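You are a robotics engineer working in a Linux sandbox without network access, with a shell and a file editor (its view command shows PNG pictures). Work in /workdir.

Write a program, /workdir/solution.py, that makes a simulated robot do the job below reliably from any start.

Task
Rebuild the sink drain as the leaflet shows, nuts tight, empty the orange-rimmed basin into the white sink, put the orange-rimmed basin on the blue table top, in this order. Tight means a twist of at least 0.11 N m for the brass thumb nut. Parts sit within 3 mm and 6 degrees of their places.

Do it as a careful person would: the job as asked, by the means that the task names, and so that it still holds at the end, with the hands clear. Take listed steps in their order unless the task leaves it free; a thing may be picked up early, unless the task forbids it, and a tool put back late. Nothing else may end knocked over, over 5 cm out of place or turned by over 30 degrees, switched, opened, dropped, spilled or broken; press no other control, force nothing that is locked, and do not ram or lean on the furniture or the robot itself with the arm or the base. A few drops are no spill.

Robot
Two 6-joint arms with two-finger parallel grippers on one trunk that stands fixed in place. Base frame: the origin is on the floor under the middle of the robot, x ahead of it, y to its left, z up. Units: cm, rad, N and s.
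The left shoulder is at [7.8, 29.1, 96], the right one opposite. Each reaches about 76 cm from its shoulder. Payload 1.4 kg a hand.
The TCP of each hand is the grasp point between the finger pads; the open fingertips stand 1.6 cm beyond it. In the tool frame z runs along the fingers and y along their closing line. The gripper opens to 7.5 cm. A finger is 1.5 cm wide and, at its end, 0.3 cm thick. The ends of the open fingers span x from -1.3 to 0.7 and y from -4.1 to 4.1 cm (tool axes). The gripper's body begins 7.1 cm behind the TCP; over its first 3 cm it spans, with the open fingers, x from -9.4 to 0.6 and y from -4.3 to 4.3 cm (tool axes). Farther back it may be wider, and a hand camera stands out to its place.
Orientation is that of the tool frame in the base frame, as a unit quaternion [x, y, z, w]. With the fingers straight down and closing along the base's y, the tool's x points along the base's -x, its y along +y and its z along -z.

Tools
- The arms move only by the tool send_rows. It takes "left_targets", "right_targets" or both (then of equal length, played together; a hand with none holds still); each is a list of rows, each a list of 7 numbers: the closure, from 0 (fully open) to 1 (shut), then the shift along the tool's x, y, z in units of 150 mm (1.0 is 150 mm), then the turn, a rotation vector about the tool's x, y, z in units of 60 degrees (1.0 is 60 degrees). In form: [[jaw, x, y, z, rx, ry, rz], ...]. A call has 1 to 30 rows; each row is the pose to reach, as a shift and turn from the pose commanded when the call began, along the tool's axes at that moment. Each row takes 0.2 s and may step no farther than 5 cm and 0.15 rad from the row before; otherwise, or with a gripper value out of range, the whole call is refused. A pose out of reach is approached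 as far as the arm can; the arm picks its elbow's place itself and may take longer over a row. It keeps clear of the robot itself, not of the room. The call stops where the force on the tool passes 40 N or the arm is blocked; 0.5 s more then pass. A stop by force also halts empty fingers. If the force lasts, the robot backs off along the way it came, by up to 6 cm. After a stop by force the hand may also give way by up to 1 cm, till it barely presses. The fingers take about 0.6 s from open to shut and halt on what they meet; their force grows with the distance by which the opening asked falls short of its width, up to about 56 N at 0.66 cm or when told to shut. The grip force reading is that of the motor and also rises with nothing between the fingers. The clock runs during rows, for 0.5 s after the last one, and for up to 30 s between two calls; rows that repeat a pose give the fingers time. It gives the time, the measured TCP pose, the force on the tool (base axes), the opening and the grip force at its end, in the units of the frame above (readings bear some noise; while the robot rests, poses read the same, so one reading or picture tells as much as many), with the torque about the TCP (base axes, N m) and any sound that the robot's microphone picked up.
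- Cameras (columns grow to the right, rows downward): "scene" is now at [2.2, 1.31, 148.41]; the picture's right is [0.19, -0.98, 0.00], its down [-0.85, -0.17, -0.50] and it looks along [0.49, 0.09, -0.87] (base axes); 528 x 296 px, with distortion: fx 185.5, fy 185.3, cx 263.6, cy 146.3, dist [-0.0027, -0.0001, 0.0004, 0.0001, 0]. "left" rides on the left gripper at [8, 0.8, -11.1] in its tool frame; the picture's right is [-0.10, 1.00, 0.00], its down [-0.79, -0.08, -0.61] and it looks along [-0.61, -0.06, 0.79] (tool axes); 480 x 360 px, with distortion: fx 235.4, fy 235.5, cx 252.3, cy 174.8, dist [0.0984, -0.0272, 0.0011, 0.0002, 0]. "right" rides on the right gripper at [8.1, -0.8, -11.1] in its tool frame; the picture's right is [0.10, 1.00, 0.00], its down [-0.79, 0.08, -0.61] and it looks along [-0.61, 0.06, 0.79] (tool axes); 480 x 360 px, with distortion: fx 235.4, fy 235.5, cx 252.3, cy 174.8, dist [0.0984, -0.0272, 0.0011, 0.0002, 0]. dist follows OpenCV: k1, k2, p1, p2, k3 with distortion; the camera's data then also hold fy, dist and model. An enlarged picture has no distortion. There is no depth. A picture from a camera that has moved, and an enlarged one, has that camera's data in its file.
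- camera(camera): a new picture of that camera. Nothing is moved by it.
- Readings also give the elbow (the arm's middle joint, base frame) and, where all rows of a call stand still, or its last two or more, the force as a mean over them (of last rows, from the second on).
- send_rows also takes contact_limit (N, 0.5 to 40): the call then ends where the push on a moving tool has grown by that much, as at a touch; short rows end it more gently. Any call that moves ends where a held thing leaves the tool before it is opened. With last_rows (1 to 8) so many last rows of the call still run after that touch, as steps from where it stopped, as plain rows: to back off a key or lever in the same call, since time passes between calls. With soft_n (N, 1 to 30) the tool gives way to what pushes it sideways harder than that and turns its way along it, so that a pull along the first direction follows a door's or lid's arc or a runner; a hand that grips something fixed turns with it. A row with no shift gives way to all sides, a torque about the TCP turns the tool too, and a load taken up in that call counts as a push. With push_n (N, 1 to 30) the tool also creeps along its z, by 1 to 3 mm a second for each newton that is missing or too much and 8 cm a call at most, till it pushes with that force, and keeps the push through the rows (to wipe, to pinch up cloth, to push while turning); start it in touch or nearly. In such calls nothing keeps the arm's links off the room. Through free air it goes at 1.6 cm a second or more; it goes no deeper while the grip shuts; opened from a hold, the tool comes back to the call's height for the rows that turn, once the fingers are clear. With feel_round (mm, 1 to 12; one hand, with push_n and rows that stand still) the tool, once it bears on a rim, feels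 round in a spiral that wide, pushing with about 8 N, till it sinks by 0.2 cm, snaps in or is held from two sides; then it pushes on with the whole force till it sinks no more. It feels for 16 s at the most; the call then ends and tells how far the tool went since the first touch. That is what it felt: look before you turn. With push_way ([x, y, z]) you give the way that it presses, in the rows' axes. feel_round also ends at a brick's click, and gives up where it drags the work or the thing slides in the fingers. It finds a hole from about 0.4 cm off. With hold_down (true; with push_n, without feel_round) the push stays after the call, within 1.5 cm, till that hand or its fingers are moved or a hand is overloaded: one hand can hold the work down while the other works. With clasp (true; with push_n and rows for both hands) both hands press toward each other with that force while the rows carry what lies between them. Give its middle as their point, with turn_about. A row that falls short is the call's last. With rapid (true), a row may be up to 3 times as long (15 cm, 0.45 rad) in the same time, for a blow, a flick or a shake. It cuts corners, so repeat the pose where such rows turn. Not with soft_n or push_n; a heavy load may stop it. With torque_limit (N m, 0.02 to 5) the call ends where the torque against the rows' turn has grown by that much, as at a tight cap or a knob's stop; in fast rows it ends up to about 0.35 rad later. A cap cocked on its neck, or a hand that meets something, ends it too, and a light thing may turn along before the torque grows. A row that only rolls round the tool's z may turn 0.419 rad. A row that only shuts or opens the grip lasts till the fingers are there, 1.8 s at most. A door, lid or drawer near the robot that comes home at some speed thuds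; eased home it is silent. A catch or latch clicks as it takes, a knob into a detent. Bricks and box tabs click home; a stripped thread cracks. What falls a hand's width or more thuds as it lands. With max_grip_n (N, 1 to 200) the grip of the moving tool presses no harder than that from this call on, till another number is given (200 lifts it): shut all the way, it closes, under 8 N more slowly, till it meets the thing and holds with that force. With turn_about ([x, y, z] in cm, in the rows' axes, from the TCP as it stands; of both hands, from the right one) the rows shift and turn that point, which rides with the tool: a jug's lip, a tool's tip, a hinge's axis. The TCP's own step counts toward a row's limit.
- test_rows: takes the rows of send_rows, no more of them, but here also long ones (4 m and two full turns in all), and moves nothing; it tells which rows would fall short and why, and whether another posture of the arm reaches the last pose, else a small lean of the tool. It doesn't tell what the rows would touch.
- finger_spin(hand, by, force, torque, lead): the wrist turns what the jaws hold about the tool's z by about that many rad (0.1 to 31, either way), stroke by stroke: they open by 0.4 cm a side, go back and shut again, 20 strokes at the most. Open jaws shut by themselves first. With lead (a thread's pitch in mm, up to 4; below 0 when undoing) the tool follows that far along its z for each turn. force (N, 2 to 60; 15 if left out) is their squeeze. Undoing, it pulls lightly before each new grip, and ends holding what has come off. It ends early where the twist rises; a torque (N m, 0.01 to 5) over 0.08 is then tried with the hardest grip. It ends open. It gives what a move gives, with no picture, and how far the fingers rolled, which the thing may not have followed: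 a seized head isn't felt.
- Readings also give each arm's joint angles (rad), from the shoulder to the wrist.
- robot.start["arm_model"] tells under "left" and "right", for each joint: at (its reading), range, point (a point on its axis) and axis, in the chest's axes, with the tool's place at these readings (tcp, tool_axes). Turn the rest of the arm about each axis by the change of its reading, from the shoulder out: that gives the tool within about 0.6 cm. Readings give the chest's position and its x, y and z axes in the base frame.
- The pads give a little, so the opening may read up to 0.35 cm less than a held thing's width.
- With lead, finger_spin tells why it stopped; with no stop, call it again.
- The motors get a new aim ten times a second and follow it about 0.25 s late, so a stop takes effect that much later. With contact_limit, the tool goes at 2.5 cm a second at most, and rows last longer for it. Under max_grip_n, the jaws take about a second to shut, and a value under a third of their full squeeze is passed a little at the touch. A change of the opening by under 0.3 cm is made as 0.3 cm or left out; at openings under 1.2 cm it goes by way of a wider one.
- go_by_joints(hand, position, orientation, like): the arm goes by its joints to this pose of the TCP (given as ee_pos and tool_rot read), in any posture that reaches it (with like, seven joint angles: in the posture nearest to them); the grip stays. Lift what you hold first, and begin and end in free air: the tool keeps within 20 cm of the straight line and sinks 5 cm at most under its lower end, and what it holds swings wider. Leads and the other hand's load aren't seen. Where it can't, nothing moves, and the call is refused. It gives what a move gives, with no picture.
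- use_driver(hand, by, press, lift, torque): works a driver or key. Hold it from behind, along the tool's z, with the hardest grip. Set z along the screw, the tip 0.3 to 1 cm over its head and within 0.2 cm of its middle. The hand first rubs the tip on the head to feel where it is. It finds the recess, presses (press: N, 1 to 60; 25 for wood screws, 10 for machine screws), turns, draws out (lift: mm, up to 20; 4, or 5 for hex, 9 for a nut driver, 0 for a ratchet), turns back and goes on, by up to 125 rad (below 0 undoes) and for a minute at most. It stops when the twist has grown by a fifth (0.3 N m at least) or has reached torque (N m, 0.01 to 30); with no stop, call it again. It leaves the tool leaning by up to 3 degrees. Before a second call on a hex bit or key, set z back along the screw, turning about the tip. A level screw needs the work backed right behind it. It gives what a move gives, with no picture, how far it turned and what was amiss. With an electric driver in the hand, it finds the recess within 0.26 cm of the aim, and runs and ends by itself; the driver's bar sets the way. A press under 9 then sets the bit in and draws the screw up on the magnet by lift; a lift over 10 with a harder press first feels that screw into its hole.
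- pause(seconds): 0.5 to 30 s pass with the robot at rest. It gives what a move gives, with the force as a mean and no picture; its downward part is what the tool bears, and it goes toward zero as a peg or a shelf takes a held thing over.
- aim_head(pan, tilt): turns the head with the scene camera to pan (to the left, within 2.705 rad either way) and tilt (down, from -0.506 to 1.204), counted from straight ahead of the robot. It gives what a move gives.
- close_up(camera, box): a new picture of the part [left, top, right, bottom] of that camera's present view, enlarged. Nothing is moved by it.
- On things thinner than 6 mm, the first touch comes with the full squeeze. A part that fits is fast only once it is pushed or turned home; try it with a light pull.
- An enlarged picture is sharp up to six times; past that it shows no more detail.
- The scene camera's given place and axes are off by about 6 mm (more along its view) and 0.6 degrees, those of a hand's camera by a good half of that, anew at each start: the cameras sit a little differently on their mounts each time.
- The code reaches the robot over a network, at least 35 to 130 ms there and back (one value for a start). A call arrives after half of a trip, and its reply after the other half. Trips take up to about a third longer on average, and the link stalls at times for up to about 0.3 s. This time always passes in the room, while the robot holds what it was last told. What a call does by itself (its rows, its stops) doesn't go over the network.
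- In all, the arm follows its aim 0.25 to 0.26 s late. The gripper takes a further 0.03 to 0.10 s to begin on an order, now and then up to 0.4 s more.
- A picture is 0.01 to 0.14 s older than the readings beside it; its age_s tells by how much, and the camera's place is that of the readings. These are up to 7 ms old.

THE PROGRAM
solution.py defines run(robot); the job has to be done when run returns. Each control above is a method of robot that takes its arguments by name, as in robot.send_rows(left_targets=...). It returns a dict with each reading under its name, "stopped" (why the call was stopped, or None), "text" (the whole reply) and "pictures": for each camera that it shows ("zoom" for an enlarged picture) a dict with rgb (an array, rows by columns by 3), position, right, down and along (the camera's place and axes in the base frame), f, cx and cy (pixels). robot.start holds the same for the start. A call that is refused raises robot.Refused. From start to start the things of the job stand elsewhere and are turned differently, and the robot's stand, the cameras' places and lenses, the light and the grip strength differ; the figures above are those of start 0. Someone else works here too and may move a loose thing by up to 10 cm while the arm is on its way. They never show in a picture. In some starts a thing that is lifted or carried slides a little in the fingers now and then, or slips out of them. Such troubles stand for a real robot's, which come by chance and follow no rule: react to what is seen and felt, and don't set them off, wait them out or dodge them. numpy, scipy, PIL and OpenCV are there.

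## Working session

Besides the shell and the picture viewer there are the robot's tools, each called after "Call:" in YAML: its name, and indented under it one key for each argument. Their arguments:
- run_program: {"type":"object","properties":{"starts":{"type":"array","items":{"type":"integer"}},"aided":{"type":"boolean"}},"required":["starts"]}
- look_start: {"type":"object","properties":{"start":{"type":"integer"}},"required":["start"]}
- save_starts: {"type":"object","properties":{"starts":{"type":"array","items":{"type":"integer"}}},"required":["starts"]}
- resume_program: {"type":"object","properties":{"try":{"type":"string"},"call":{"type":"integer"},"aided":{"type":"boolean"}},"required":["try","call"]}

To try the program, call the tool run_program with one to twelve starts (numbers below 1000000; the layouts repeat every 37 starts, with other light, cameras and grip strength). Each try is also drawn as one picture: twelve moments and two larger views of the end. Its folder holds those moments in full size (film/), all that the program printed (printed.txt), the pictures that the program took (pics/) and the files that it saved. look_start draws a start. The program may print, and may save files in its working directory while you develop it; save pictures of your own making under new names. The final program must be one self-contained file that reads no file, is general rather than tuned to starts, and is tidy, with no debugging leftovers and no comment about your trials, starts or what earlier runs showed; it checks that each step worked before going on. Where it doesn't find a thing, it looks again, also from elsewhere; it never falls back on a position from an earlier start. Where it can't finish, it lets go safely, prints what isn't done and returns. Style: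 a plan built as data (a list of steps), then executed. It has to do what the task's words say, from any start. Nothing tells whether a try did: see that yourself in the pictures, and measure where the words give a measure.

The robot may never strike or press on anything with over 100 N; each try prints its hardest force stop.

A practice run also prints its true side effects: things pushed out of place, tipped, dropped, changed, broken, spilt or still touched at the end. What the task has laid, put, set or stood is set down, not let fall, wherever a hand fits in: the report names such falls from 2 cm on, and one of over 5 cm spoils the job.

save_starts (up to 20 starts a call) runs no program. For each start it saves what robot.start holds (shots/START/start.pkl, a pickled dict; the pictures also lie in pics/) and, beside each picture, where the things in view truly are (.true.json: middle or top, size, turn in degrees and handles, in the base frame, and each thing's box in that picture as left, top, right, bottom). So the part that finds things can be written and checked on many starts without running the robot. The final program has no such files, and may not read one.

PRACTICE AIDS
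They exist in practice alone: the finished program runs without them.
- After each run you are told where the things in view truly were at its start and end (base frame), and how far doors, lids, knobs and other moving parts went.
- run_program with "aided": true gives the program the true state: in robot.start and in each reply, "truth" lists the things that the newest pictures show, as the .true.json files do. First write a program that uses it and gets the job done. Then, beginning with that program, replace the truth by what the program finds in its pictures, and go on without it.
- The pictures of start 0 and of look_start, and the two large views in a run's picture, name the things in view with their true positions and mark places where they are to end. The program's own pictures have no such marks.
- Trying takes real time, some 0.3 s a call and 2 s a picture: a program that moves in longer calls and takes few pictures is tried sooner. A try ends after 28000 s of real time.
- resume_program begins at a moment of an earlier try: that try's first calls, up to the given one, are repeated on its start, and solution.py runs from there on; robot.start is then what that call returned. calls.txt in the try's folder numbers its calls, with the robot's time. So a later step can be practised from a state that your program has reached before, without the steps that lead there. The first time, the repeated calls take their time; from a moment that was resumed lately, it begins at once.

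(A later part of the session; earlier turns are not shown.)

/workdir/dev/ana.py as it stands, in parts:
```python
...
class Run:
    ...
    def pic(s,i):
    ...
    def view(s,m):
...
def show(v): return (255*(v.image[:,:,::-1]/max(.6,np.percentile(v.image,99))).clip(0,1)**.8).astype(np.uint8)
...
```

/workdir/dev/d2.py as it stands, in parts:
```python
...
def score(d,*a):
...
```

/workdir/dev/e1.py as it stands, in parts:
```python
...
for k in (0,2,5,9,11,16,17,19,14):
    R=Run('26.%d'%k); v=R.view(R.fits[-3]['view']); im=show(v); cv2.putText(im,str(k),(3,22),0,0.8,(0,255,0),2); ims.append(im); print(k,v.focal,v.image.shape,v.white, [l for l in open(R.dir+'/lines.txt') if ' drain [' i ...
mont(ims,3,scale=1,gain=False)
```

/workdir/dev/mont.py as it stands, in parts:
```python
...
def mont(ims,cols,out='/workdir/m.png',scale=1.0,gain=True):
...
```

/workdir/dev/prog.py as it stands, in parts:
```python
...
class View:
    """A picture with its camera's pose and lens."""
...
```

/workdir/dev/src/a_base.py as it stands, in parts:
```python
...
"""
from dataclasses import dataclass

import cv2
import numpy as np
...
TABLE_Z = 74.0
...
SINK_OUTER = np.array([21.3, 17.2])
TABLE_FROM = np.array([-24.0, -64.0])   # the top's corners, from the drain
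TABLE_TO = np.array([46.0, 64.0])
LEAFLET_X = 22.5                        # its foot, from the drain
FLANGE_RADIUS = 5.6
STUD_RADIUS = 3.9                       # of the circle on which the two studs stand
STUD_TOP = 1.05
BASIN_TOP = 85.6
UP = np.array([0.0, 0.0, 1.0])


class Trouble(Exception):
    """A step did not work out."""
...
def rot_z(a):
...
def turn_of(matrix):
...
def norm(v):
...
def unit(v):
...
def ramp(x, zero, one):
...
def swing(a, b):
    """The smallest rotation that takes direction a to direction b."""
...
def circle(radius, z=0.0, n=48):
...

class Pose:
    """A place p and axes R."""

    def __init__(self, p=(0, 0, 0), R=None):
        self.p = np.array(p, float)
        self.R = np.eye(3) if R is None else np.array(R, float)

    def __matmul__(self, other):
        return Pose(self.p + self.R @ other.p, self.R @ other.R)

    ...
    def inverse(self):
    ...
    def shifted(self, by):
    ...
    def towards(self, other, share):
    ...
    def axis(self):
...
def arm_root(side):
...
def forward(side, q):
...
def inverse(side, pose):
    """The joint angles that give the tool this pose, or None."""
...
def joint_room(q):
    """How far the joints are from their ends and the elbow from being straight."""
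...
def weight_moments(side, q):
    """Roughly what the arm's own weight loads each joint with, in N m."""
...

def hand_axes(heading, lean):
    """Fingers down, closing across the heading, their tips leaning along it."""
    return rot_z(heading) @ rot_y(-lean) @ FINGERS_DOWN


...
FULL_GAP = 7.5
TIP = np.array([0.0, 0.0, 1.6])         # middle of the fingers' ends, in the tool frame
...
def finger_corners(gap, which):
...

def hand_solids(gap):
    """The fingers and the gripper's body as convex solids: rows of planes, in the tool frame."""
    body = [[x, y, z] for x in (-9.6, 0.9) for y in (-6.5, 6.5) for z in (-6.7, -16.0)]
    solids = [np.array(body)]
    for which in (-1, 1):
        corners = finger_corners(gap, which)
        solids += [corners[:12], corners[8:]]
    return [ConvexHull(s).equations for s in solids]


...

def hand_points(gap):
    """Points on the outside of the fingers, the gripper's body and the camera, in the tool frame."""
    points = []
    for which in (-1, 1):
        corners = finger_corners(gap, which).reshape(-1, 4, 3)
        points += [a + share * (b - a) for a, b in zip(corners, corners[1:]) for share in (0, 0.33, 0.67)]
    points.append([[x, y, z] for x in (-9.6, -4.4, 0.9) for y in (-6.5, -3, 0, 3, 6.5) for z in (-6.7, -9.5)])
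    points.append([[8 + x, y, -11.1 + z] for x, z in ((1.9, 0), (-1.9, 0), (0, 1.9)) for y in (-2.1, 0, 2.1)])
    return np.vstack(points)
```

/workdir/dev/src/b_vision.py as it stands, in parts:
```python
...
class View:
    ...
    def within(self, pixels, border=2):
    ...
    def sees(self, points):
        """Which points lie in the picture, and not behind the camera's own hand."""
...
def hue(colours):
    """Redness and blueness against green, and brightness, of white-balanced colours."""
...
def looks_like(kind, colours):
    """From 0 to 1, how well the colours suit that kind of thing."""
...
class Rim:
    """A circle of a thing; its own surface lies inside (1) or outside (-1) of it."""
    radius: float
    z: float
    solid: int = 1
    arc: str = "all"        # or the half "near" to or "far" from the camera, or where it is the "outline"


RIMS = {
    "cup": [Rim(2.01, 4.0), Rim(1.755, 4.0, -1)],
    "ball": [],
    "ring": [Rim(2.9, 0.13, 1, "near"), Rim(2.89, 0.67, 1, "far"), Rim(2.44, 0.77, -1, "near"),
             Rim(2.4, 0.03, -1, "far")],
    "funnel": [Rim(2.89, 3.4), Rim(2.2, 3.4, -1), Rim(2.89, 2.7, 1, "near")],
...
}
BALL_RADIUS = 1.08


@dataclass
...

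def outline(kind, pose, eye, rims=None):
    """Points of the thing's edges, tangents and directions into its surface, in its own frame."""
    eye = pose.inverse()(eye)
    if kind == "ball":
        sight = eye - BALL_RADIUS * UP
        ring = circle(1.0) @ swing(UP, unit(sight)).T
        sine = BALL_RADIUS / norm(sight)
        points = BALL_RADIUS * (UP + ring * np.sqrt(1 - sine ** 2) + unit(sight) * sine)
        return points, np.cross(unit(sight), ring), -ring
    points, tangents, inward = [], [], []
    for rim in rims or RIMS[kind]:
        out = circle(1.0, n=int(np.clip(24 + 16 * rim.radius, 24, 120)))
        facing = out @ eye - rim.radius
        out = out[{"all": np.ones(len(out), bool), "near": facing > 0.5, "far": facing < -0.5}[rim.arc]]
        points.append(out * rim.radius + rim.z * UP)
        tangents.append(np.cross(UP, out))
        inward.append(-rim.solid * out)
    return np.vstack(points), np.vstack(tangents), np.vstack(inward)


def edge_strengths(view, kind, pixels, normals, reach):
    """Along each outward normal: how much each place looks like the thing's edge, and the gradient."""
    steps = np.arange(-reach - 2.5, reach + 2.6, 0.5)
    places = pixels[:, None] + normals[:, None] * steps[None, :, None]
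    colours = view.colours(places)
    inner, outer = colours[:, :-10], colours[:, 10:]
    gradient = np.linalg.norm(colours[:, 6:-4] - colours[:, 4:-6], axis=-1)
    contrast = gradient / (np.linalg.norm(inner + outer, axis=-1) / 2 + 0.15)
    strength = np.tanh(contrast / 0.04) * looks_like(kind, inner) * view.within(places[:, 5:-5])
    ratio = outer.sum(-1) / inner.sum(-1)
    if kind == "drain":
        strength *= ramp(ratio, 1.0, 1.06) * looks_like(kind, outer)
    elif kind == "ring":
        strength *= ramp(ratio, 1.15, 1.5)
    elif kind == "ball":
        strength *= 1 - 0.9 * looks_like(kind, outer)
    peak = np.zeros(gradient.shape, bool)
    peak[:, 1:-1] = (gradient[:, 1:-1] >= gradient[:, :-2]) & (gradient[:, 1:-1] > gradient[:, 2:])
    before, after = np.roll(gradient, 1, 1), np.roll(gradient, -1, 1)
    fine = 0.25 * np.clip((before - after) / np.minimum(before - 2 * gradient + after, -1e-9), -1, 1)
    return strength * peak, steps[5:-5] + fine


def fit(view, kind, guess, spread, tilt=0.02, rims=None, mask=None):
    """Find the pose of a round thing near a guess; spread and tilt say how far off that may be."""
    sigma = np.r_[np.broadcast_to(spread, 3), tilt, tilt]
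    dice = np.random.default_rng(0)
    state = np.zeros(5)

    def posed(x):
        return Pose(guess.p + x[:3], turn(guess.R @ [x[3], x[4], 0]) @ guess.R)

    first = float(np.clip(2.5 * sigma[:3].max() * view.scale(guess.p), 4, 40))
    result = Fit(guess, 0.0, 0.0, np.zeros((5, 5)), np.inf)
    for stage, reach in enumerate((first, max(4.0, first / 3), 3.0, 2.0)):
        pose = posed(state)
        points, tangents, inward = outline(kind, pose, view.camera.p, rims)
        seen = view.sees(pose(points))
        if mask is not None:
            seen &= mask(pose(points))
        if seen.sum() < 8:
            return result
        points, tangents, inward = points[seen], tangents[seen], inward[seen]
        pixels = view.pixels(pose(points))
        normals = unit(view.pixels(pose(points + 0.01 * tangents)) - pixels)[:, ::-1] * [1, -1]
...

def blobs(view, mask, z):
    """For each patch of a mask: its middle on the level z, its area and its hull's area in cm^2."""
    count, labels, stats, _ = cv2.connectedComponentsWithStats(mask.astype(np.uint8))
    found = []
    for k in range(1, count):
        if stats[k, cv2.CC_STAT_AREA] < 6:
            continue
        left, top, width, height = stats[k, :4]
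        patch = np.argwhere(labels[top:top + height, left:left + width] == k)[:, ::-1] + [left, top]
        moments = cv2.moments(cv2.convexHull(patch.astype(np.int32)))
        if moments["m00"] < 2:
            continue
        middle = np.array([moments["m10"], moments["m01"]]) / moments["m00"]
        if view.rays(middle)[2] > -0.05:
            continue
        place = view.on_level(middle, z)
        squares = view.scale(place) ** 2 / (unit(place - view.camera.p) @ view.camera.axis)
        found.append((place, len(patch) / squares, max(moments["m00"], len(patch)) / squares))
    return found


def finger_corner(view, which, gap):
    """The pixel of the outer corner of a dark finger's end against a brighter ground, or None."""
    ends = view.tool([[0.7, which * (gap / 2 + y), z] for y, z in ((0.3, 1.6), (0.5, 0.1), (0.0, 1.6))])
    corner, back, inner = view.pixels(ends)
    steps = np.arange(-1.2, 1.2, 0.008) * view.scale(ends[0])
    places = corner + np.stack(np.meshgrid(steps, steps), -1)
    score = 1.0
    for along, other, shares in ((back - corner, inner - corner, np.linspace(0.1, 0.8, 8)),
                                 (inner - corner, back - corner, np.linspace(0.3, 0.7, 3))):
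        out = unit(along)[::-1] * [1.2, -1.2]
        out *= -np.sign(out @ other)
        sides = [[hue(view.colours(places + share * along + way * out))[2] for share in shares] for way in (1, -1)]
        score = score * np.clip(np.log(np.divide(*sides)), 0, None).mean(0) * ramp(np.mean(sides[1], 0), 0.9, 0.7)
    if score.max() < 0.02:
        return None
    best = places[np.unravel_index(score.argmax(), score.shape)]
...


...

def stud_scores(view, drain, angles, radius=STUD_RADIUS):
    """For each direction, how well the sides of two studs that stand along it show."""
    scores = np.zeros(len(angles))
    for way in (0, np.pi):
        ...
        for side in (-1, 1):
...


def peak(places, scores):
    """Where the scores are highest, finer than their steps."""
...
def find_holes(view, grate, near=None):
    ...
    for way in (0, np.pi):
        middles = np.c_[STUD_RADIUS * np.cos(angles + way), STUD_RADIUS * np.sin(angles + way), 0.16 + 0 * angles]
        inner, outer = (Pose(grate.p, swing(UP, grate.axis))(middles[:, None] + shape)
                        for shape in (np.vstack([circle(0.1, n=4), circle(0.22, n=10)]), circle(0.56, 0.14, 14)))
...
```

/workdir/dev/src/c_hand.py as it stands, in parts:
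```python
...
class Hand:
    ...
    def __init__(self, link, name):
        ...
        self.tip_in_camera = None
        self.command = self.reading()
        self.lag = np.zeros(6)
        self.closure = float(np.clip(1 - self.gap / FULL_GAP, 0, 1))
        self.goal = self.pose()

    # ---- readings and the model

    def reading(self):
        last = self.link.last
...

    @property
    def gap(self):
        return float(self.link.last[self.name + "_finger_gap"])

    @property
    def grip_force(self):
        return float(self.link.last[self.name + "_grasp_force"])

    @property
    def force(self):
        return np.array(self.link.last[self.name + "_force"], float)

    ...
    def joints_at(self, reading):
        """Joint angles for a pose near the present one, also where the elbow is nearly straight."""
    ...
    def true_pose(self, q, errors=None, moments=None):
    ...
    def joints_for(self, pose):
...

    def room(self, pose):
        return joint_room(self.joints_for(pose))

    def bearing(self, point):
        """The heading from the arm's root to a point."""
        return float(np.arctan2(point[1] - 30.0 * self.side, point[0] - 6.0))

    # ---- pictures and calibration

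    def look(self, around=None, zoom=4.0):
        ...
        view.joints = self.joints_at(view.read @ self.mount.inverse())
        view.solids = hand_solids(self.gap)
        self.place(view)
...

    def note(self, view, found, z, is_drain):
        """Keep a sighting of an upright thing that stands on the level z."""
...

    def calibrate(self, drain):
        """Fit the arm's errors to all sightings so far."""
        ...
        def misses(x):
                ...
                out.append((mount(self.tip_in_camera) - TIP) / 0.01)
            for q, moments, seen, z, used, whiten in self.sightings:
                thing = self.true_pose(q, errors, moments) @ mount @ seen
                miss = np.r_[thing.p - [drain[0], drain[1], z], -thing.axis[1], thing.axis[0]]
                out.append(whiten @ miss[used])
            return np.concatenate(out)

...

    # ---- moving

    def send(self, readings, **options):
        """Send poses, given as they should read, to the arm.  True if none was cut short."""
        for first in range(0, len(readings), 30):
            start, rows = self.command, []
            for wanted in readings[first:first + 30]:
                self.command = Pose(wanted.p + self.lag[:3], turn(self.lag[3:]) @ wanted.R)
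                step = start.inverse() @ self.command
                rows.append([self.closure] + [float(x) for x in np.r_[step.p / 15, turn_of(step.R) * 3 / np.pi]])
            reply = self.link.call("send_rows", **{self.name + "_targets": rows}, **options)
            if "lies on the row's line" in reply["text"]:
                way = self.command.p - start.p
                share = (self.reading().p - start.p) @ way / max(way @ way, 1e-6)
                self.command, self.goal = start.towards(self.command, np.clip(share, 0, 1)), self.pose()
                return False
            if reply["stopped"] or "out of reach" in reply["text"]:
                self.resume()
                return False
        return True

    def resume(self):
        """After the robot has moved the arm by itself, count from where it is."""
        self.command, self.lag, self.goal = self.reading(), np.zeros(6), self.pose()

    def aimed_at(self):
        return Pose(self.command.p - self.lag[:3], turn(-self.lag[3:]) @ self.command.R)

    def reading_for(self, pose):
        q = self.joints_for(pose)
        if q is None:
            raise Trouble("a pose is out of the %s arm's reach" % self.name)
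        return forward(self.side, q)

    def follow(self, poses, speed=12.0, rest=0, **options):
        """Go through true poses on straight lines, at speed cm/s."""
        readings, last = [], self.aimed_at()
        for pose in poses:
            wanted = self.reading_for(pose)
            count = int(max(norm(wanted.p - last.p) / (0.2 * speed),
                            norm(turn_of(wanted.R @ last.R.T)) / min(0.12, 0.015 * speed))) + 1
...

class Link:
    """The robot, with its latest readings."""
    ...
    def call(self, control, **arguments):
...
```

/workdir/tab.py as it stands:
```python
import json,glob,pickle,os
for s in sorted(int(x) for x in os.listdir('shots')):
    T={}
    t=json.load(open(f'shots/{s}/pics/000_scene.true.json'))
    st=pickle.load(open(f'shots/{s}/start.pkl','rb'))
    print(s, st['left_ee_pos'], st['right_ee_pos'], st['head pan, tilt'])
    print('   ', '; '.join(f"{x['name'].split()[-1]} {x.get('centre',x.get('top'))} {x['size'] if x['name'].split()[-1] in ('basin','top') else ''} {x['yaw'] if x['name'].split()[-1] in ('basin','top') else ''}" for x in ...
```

View /workdir/m.png

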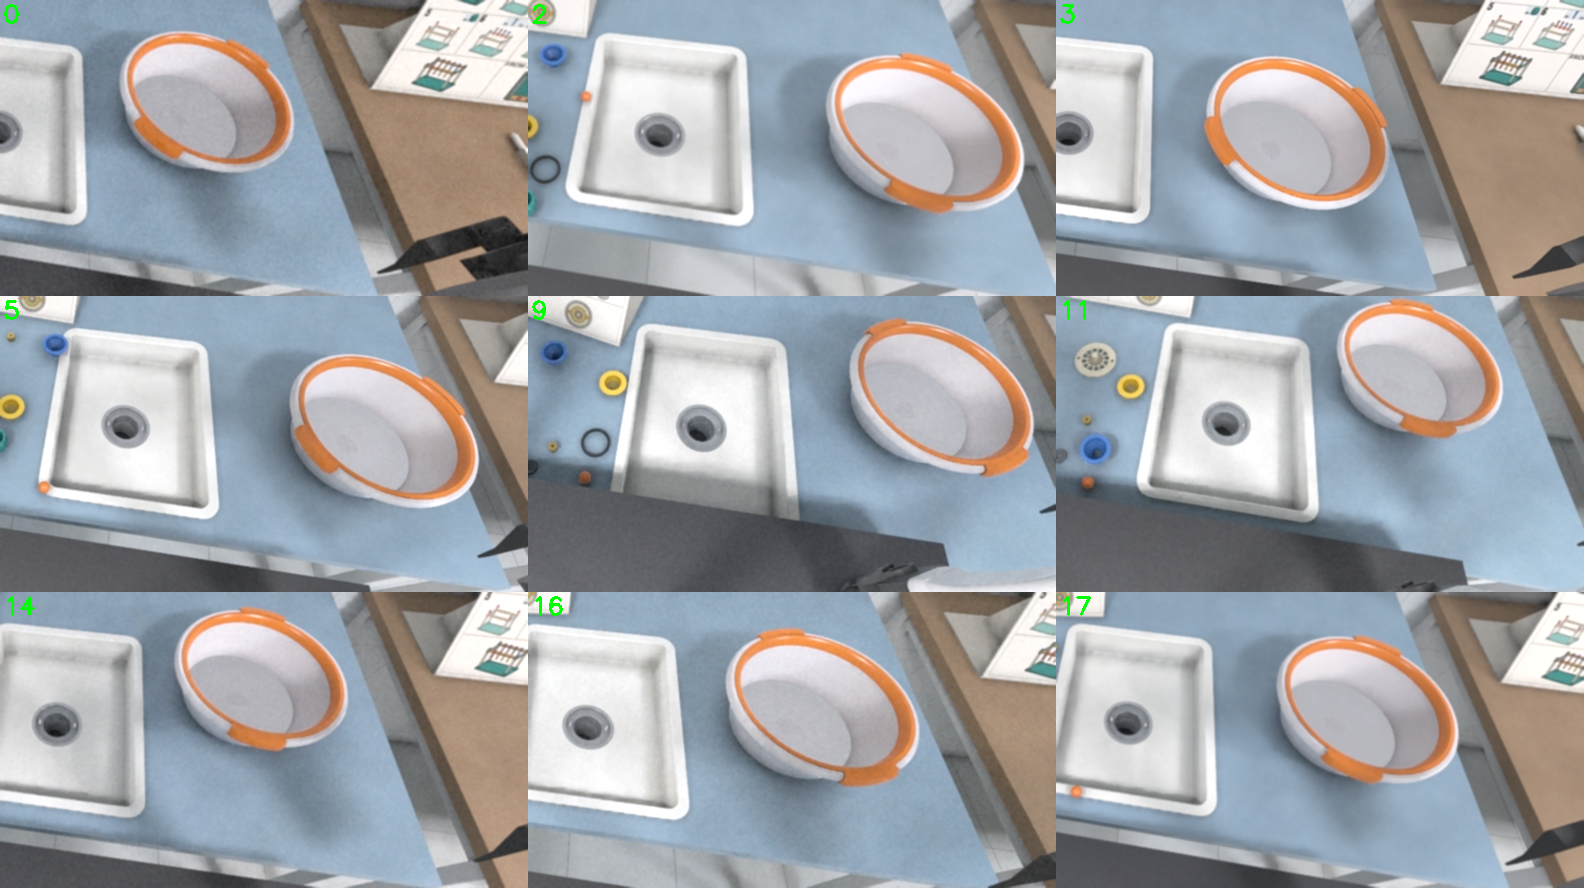

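```bash
cd /workdir/dev; cat > e5.py <<'EOF'
from ana import *
ims=[]
for r,last,idx in ((13,None,()),(15,16,(7,9,15,16)),(16,29,(9,16,22,23)),(14,38,(9,10,11,38))):
    R=Run(r); print(r,len(R.pics),getattr(R,'npic',None),max(f['view']['index'] for f in R.fits))
    if last is None: continue
    n=max(int(l.split('p')[1].split(']')[0]) for l in open(R.dir+'/lines.txt') if l.startswith('['))
    R.off=len(R.pics)-n-1
    for i in idx:
        im=show(View(R.pic(i))); cv2.putText(im,'%d:%d'%(r,i),(3,22),0,0.8,(0,255,0),2); ims.append(im)
mont(ims,4,scale=.8,gain=False)
EOF
python3 e5.py
```

```text
13 11 None 10
15 18 20 19
16 28 30 28
14 37 39 36
```

View /workdir/m.png

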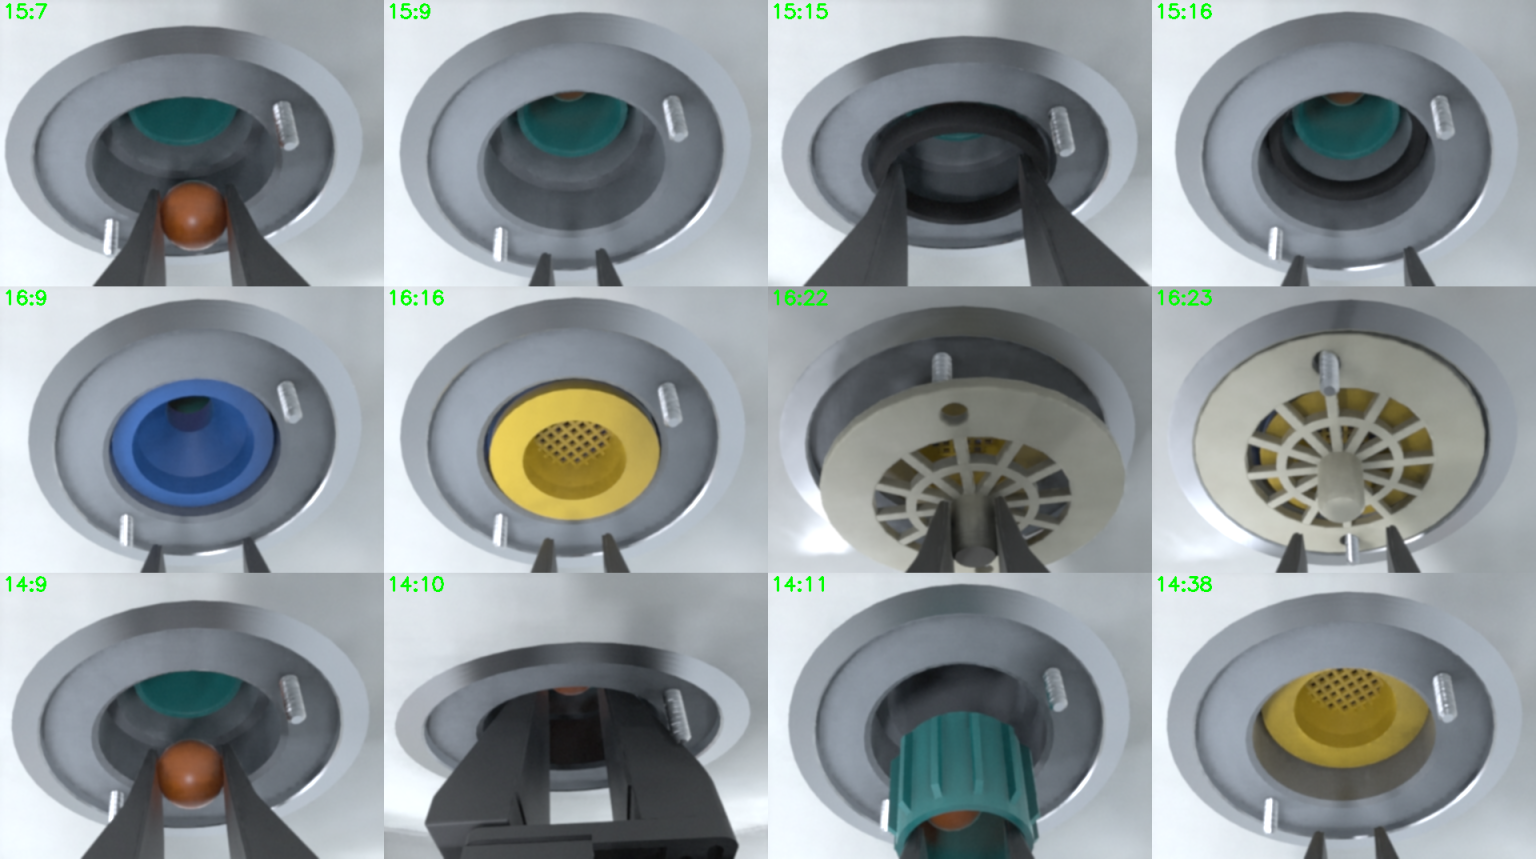

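```bash
cd /workdir/dev; cp -r src src_old1
python3 - <<'EOF'
import re
s=open('src/a_base.py').read()
s=s.replace('''TABLE_FROM = np.array([-24.0, -64.0])   # the top's corners, from the drain
TABLE_TO = np.array([46.0, 64.0])
LEAFLET_X = 22.5                        # its foot, from the drain
FLANGE_RADIUS = 5.6
STUD_RADIUS = 3.9                       # of the circle on which the two studs stand
STUD_TOP = 1.05
BASIN_TOP = 85.6
UP = np.array([0.0, 0.0, 1.0])

''','''TABLE_FRONT, TABLE_SIDE = 24.0, 64.0    # the top's edges, from the drain
TAP = np.array([15.0, -6.0, 27.0])      # the spout's end, from the drain
FLANGE_RADIUS = 5.6
BORE = [(4.82, 0.0), (3.05, -0.6), (2.6, -2.85)]        # radius and height of the drain's steps
STUDS = np.array([[0.0, 3.9, 0.0], [0.0, -3.9, 0.0]])
STUD_TOP = 1.05
BALL_RADIUS = 1.08
BASIN_RADIUS, BASIN_HEIGHT = 16.0, 11.6
UP = np.array([0.0, 0.0, 1.0])


@dataclass(frozen=True)
class Part:
    """A part's size, how it is gripped and where it belongs.  Heights are those of its foot."""
    radius: float
    height: float
    entry: float        # over the sink's floor, where it begins to go in
    seat: float         # over the sink's floor, in the finished drain
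    drop: float         # how far above its seat it may be let go, where the fingers get no deeper
    ends: float         # how far above its foot the fingers end
    touch: float        # how far above their ends they touch it
    free_gap: float
    grip_gap: float     # wider than the free gap for a part that is gripped from inside

    @property
    def hollow(self):
        return self.grip_gap > self.free_gap


PARTS = {
    "cup": Part(2.25, 4.0, -0.3, -7.7, 1.5, 3.0, 1.0, 0.6, 2.45),
    "ball": Part(1.1, 2.2, -0.3, -7.3, 4.3, 0.85, 0.25, 3.6, 1.6),
    "ring": Part(2.9, 0.8, -0.3, -2.85, 0.6, 0.36, 0.44, 2.5, 4.3),
    "funnel": Part(2.9, 3.4, -0.3, -4.75, 0.4, 3.0, 0.4, 1.6, 3.9),
    "sieve": Part(2.9, 1.5, -0.3, -2.35, 0.4, 0.75, 0.75, 0.6, 2.8),
    "grate": Part(4.7, 2.2, STUD_TOP, -0.5, 0.2, 1.0, 0.5, 3.0, 0.6),
    "nut": Part(0.9, 1.4, STUD_TOP, 0.3, 0.2, 0.6, 0.35, 3.2, 1.15),
}

''')
s=s.replace('''class Pose:
    """A place p''','''def drum(place, radius, height):
    """Points round the foot and the top of an upright cylinder."""
    return place + np.vstack([circle(radius, 0, 12), circle(radius, height, 12)])


def level_distance(points, place):
    return np.linalg.norm((np.asarray(points) - place)[..., :2], axis=-1)


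class Pose:
    """A place p''')
s=s.replace('''    @property
    def tilt(self):
        return float(np.arccos(np.clip(self.R[2, 2], -1, 1)))
''','''    @property
    def tilt(self):
        return float(np.arccos(np.clip(self.R[2, 2], -1, 1)))

    @property
    def yaw(self):
        return float(np.arctan2(self.R[1, 0], self.R[0, 0]))

    def with_yaw(self, yaw):
        return Pose(self.p, swing(UP, self.axis) @ rot_z(yaw))
''')
s=s.replace('''def hand_axes(heading, lean):''','''def hand_axes(heading, lean):''')
i=s.index('def hand_points(gap):')
s=s[:i]+'''def drum_solid(pose, radius, height):
    return ConvexHull(pose(drum(0.0, radius, height))).equations


@lru_cache(None)
def finger_points(gap):
    """Points along the fingers' edges, in the tool frame."""
    points = []
    for which in (-1, 1):
        corners = finger_corners(gap, which).reshape(-1, 4, 3)
        points += [a + share * (b - a) for a, b in zip(corners, corners[1:]) for share in (0, 0.2, 0.4, 0.6, 0.8)]
    return np.vstack(points)


BODY_POINTS = np.array([[x, y, z] for x in (-9.6, -4.4, 0.9) for y in (-6.5, -3, 0, 3, 6.5) for z in (-6.7, -9.5)]
                       + [[8 + x, y, z - 11.1] for x, z in ((1.9, 0), (-1.9, 0), (0, 1.9)) for y in (-2.1, 0, 2.1)])
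HAND_POINTS = np.vstack([finger_points(4.0)[::3], BODY_POINTS])
CHEST = np.array([16.2, 43.1, 85.7])    # front, side and top of the beam that carries the arms


def body_clearance(side, pose):
    """How far the hand keeps from the robot's chest and from its own shoulder."""
    points = pose(HAND_POINTS)
    return float(min((np.abs(points) - CHEST).max(1).min(),
                     np.maximum(level_distance(points, arm_root(side)) - 5.5, points[:, 2] - 101.0).min()))


def finger_middle(lean, height):
    """How far the middle of a leaning finger lies ahead of its end, at a height above that end."""
    c, s = np.cos(lean), np.sin(lean)
    back = -(0.7 + s * height) / c
    front = 0.65 * c + (0.93 * c - s) * max(0.0, height - 0.65 * s) / (c + 0.93 * s)
    return (back + front) / 2


def grip_pose(kind, heading, lean):
    """The tool's pose on an upright part, from that part's foot."""
    part = PARTS[kind]
    ends = max(part.ends, 0.12 + 0.7 * abs(np.sin(lean)))
    ahead = -finger_middle(lean, max(0.1, part.touch + part.ends - ends))
    return Pose(ahead * rot_z(heading)[:, 0] + ends * UP, hand_axes(heading, lean)) @ Pose(-TIP)
'''
s=s.replace("from dataclasses import dataclass\n","from dataclasses import dataclass\nfrom functools import lru_cache\n")
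s=s.replace("def hand_solids(gap):","@lru_cache(None)\ndef hand_solids(gap):")
open('src/a_base.py','w').write(s)

s=open('src/b_vision.py').read()
s=s.replace('''}
BALL_RADIUS = 1.08
''','''    "flange": [Rim(FLANGE_RADIUS, 0.0)],
}
''')
s=s.replace("def outline(kind, pose, eye, rims=None):","def outline(kind, pose, eye):").replace("for rim in rims or RIMS[kind]:","for rim in RIMS[kind]:")
s=s.replace("def fit(view, kind, guess, spread, tilt=0.02, rims=None, mask=None):","def fit(view, kind, guess, spread, tilt=0.02, mask=None):").replace("outline(kind, pose, view.camera.p, rims)","outline(kind, pose, view.camera.p)")
s=s.replace('''    if kind == "drain":
        strength *= ramp(ratio''','''    if kind in ("drain", "flange"):
        strength *= ramp(ratio''')
s=s.replace('''arc: str = "all"        # or the half "near" to or "far" from the camera, or where it is the "outline"''','''arc: str = "all"        # or the half that is "near" to or "far" from the camera''')
i=s.index('def blobs('); j=s.index('def finger_corner(')
s=s[:i]+'''# ------------------------------------------------------------------ finding things in a picture

# the height at which a thing shows its colour, between which radii, and from where on it must not
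PATCHES = {"cup": (2.6, 0, 1.7, 3.7), "ball": (1.1, 0, 0.8, 1.7), "ring": (0.5, 2.4, 2.9, 3.5),
           "funnel": (3.0, 0, 2.5, 3.9), "sieve": (1.4, 1.9, 2.7, 3.5), "grate": (0.3, 3.5, 4.5, 5.2),
           "nut": (0.9, 0, 0.7, 1.5), "basin": (11.3, 13.3, 14.1, 16.5)}


def grid(low, high, z, step):
    x, y = np.meshgrid(np.arange(low[0], high[0], step), np.arange(low[1], high[1], step), indexing="ij")
    return np.stack([x, y, np.full(x.shape, z)], -1)


def patch_scores(view, kind, places):
    """For each place of a grid, up to 1, how well the picture shows such a thing standing there."""
    z, inner, outer, beyond = PATCHES[kind]
    step = places[1, 0, 0] - places[0, 0, 0]
    seen = view.sees(places.reshape(-1, 3) + z * UP).reshape(places.shape[:2]).astype(np.float32)
    colours = view.colours(view.pixels(places + z * UP))
    like = looks_like(kind, colours)
    if kind == "ring":
        red, _, bright = hue(colours)
        around = cv2.GaussianBlur(np.log(bright) * seen, (0, 0), 1.5 / step) / (cv2.GaussianBlur(seen, (0, 0), 1.5 / step) + 1e-6)
        like = ramp(around - np.log(bright), 0.1, 0.4) * ramp(np.abs(red), 0.45, 0.3)
    steps = np.arange(-int((beyond + 0.7) / step), int((beyond + 0.7) / step) + 1) * step
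    radius = np.hypot(*np.meshgrid(steps, steps))

    def mean(low, high, least):
        kernel = ((radius >= low) & (radius <= high)).astype(np.float32)
        total, count = (cv2.filter2D(values.astype(np.float32), -1, kernel, borderType=cv2.BORDER_CONSTANT)
                        for values in (like * seen, seen))
        return total / np.maximum(count, least * kernel.sum())

    scores = mean(inner, outer, 0.6) - 2 * mean(beyond, beyond + 0.7, 0.3)
    return scores - 2 * mean(0, 1.7, 0.3) if kind == "ring" else scores


def best_patch(places, scores):
    """The middle of the best-scoring patch, and its score."""
    best = np.unravel_index(scores.argmax(), scores.shape)
    weights = np.clip(scores - scores[best] + 0.1, 0, None) * (level_distance(places, places[best]) < 1.5)
    return np.tensordot(weights, places, 2) / weights.sum(), float(scores[best])


def find_leaflet(view, drain):
    """The line x = a y + b on which the white leaflet stands behind the parts, or None."""
    places = grid(drain[:2] + (8, 20), drain[:2] + (34, 44), TABLE_Z, 0.25)[:, ::4]
    pixels = view.pixels(places)
    red, blue, bright = hue(view.colours(pixels))
    white = (np.abs(blue - red) < 0.15) & (blue > -0.1) & (bright > 0.5) & view.within(pixels)
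    begins = white[:-4] & white[2:-2] & white[4:]
    feet = np.array([places[column.argmax(), k] for k, column in enumerate(begins.T) if column.any()])
    if len(feet) < 8:
        return None
    lines = [np.polyfit([a[1], b[1]], [a[0], b[0]], 1) for k, a in enumerate(feet) for b in feet[k + 5:]]
    on_line = max((np.abs(np.polyval(line, feet[:, 1]) - feet[:, 0]) < 0.5 for line in lines if abs(line[0]) < 0.5),
                  key=np.sum, default=np.zeros(1))
    return np.polyfit(feet[on_line, 1], feet[on_line, 0], 1) if on_line.sum() >= 8 else None


'''+s[j:]
i=s.index('\ndef stud_scores('); j=s.index('def peak(')
s=s[:i]+'''def find_studs(view, drain):
    """The direction in which the drain's two studs stand, or None."""
    angles = np.pi / 2 + np.arange(-0.35, 0.35, 0.005)
    scores = np.zeros(len(angles))
    for way in (0, np.pi):
        feet = drain(STUDS[0, 1] * np.c_[np.cos(angles + way), np.sin(angles + way), 0 * angles])
        across = unit(np.cross(UP, feet - view.camera.p))[:, None]
        middles = feet[:, None] + np.linspace(0.0, 0.8, 9)[:, None] * UP
        seen = view.sees(middles.reshape(-1, 3)).reshape(middles.shape[:2])
        for side in (-1, 1):
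            inner, outer = (np.log(hue(view.colours(view.pixels(middles + side * r * across)))[2]) for r in (0.21, 0.29))
            scores += (np.tanh(np.abs(inner - outer) / 0.15) * seen).mean(1)
    return peak(angles, scores) if scores.max() > 1.5 * np.median(scores) else None


'''+s[j:]
s=s.replace("middles = np.c_[STUD_RADIUS * np.cos(angles + way), STUD_RADIUS * np.sin(angles + way), 0.16 + 0 * angles]","middles = STUDS[0, 1] * np.c_[np.cos(angles + way), np.sin(angles + way), 0 * angles] + 0.16 * UP")
s=s.replace("Pose(grate.p, swing(UP, grate.axis))(middles[:, None] + shape)","grate.with_yaw(0.0)(middles[:, None] + shape)")
s=s.rstrip('\n')+'''


def find_tabs(view, basin):
    """The direction in which the basin's two orange tabs lie."""
    angles = np.arange(0, np.pi, 0.03)
    turns = angles[:, None] + np.r_[np.linspace(-0.22, 0.22, 9), np.pi + np.linspace(-0.22, 0.22, 9)]
    points = basin + np.stack([15.4 * np.cos(turns), 15.4 * np.sin(turns), np.full(turns.shape, 11.1)], -1)
    seen = view.sees(points.reshape(-1, 3)).reshape(turns.shape)
    scores = (looks_like("basin", view.colours(view.pixels(points))) * seen).sum(1) / np.maximum(seen.sum(1), 9)
    weights = np.clip(scores - 0.8 * scores.max(), 0, None)
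    return float(np.angle(weights @ np.exp(2j * angles)) / 2)
'''
open('src/b_vision.py','w').write(s)

s=open('src/c_hand.py').read()
s=s.replace('''        self.command = self.reading()
        self.lag = np.zeros(6)
        self.closure = float(np.clip(1 - self.gap / FULL_GAP, 0, 1))
        self.goal = self.pose()
''','''        self.closure = float(np.clip(1 - self.gap / FULL_GAP, 0, 1))
        self.load = self.held = None            # what it holds, and that thing's pose in the tool frame
        self.command = self.aim = self.reading()
        self.goal = self.pose()
        self.lag, self.sag = np.zeros(3), np.zeros(6)       # added to the command: to the place, to the joints
''')
s=s.replace('''    def room(self, pose):
        return joint_room(self.joints_for(pose))
''','''    def room(self, pose):
        """Above 0 where the arm can take the pose; about 0.3 is ample."""
        q = self.joints_for(pose)
        room = joint_room(q)
        if room < -0.1 or level_distance(pose.p, arm_root(self.side)) > 38:
            return room
        return min(room, (body_clearance(self.side, forward(self.side, q)) - 0.5) / 10)
''')
s=s.replace("view.solids = hand_solids(self.gap)","view.solids = hand_solids(round(self.gap, 1))")
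i=s.index('    def note('); j=s.index('    def calibrate(')
s=s[:i]+'''    def note(self, view, drain, studs):
        """Keep a sighting of the drain, with the direction of its studs if they were seen."""
        unmodelled = np.diag([0.12, 0.12, 0.12, 0.006, 0.006]) ** 2
        covariance = np.linalg.inv(drain.weight / 4 + np.diag([1e-3, 1e-3, 1e-3, 1.0, 1.0])) + unmodelled
        whiten = np.diag([0.0] * 5 + [0.0 if studs is None else 100.0])
        whiten[:5, :5] = np.linalg.inv(np.linalg.cholesky(covariance))
        seen = view.camera.inverse() @ drain.pose.with_yaw(0.0 if studs is None else studs - np.pi / 2)
        self.sightings.append((view.joints, weight_moments(self.side, view.joints), seen, whiten))

'''+s[j:]
s=s.replace('''            for q, moments, seen, z, used, whiten in self.sightings:
                thing = self.true_pose(q, errors, moments) @ mount @ seen
                miss = np.r_[thing.p - [drain[0], drain[1], z], -thing.axis[1], thing.axis[0]]
                out.append(whiten @ miss[used])
''','''            for q, moments, seen, whiten in self.sightings:
                thing = self.true_pose(q, errors, moments) @ mount @ seen
                out.append(whiten @ np.r_[thing.p - drain, -thing.axis[1], thing.axis[0], thing.yaw])
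''')
i=s.index('    # ---- moving'); j=s.index('class Link:')
s=s[:i]+'''    # ---- moving

    def send(self, readings, **options):
        """Send poses, given as they should read, to the arm.  True if none was cut short."""
        for first in range(0, len(readings), 30):
            start, rows = self.command, []
            for self.aim in readings[first:first + 30]:
                q = inverse(self.side, self.aim) if self.sag.any() else None
                self.command = (self.aim if q is None else forward(self.side, q + self.sag)).shifted(self.lag)
                step = start.inverse() @ self.command
                rows.append([self.closure] + [float(x) for x in np.r_[step.p / 15, turn_of(step.R) * 3 / np.pi]])
            reply = self.link.call("send_rows", **{self.name + "_targets": rows}, **options)
            if reply["stopped"] or "out of reach" in reply["text"]:
                self.resume()
                return False
        return True

    def resume(self):
        """After the robot has stopped or moved the arm by itself, count from where it is."""
        self.command = self.aim = self.reading()
        self.goal, self.lag, self.sag = self.pose(), np.zeros(3), np.zeros(6)

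    def reading_for(self, pose):
        q = self.joints_for(pose)
        if q is None:
            raise Trouble("a pose is out of the %s arm's reach" % self.name)
        return forward(self.side, q)

    def follow(self, poses, speed=12.0, rest=0, **options):
        """Go through true poses on straight lines, at speed cm/s."""
        readings, last = [], self.aim
        for pose in poses:
            wanted = self.reading_for(pose)
            count = int(max(norm(wanted.p - last.p) / (0.2 * speed),
                            norm(turn_of(wanted.R @ last.R.T)) / min(0.13, 0.015 * speed))) + 1
            readings += [last.towards(wanted, (k + 1) / count) for k in range(count)]
            last = wanted
        self.goal = poses[-1]
        return self.send(readings + [last] * rest, **options)

    def move(self, pose, speed=12.0, rest=0, **options):
        return self.follow([pose], speed, rest, **options)

    def way_to(self, pose):
        """The poses that the hand passes when all joints turn evenly to a pose."""
        start, end = self.joints_at(self.aim), self.joints_for(pose)
        if joint_room(end) < -0.05:
            raise Trouble("a pose is out of the %s arm's reach" % self.name)
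        count = int(max(np.abs(end - start).max() / 0.08, norm(pose.p - self.goal.p) / 2.5)) + 1
        return [self.true_pose(start + (end - start) * k / count) for k in range(1, count)] + [pose]

    def creep(self, pose, point=TIP, gain=(0.5, 0.5, 0.5)):
        """A short step to a pose; what a point of the hand then falls short goes into the next command."""
        if not self.move(pose, 2.5):
            raise Trouble("the %s hand was stopped" % self.name)
        miss = pose(point) - self.pose()(point)
        self.lag += np.clip(miss, -0.6, 0.6) * gain
        return miss

    def bear(self, pose, speed=6.0):
        """A step with a heavy load; what the joints then give goes into the next command."""
        done = self.move(pose, speed, rest=1)
        if done:
            self.sag += np.clip(0.8 * (self.joints_for(pose) - self.joints_at(self.reading())), -0.06, 0.06)
        return done

    def ask_gap(self, gap):
        """Give the fingers a new opening with the next move."""
        self.closure = float(np.clip(1 - gap / FULL_GAP, 0, 1))

    def set_gap(self, gap, rows=2, **options):
        self.ask_gap(gap)
        return self.send([self.aim] * rows, **options)

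    def holds(self):
        """Whether something keeps the fingers from the opening that was asked for."""
        return self.load is not None and abs(self.gap - FULL_GAP * (1 - self.closure)) > 0.17


'''+s[j:]
open('src/c_hand.py','w').write(s)
EOF
grep -n "lies on the row" -r ../runs/*/lines.txt | head -5 | cut -c1-400; grep -h ">>" ../runs/*/lines.txt | sed 's/^\[[^]]*\] *//' | sed 's/[-0-9.]\+/N/g' | sort | uniq -c | sort -rn | head -20 | cut -c1-330
```

```text
../runs/014_start1/lines.txt:39:[88 236s p18]   >> send_rows stopped in row 4 (left hand): the force on the tool changed by as much as was asked; the commanded pose now lies on the row's line, as far along as the tool got
../runs/014_start1/lines.txt:61:[138 291s p27]   >> send_rows stopped in row 3 (left hand): the force on the tool changed by as much as was asked; the commanded pose now lies on the row's line, as far along as the tool got
../runs/015_start1/lines.txt:18:[36 175s p7]   >> send_rows stopped in row 7 (left hand): the force on the tool changed by as much as was asked; the commanded pose now lies on the row's line, as far along as the tool got
../runs/015_start1/lines.txt:40:[77 224s p14]   >> send_rows stopped in row 3 (left hand): the force on the tool changed by as much as was asked; the commanded pose now lies on the row's line, as far along as the tool got
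    105 >> send_rows stops so far: N
      4 >> send_rows stopped in row N (left hand): the force on the tool changed by as much as was asked; the commanded pose now lies on the row's line, as far along as the tool got
      3 >> send_rows stopped in row N (left hand): the force on the tool passed its limit at N N (the readings are from after the stop); the commanded pose is now the measured one
      3 >> send_rows left hand out of reach, approached as far as the arm can: row N (row N: the arm would meet the robot's body; short by N cm and N rad)
      1 >> send_rows stops so far: N; stopped in row N (left hand): the arm was blocked; the commanded pose is now the measured one
```

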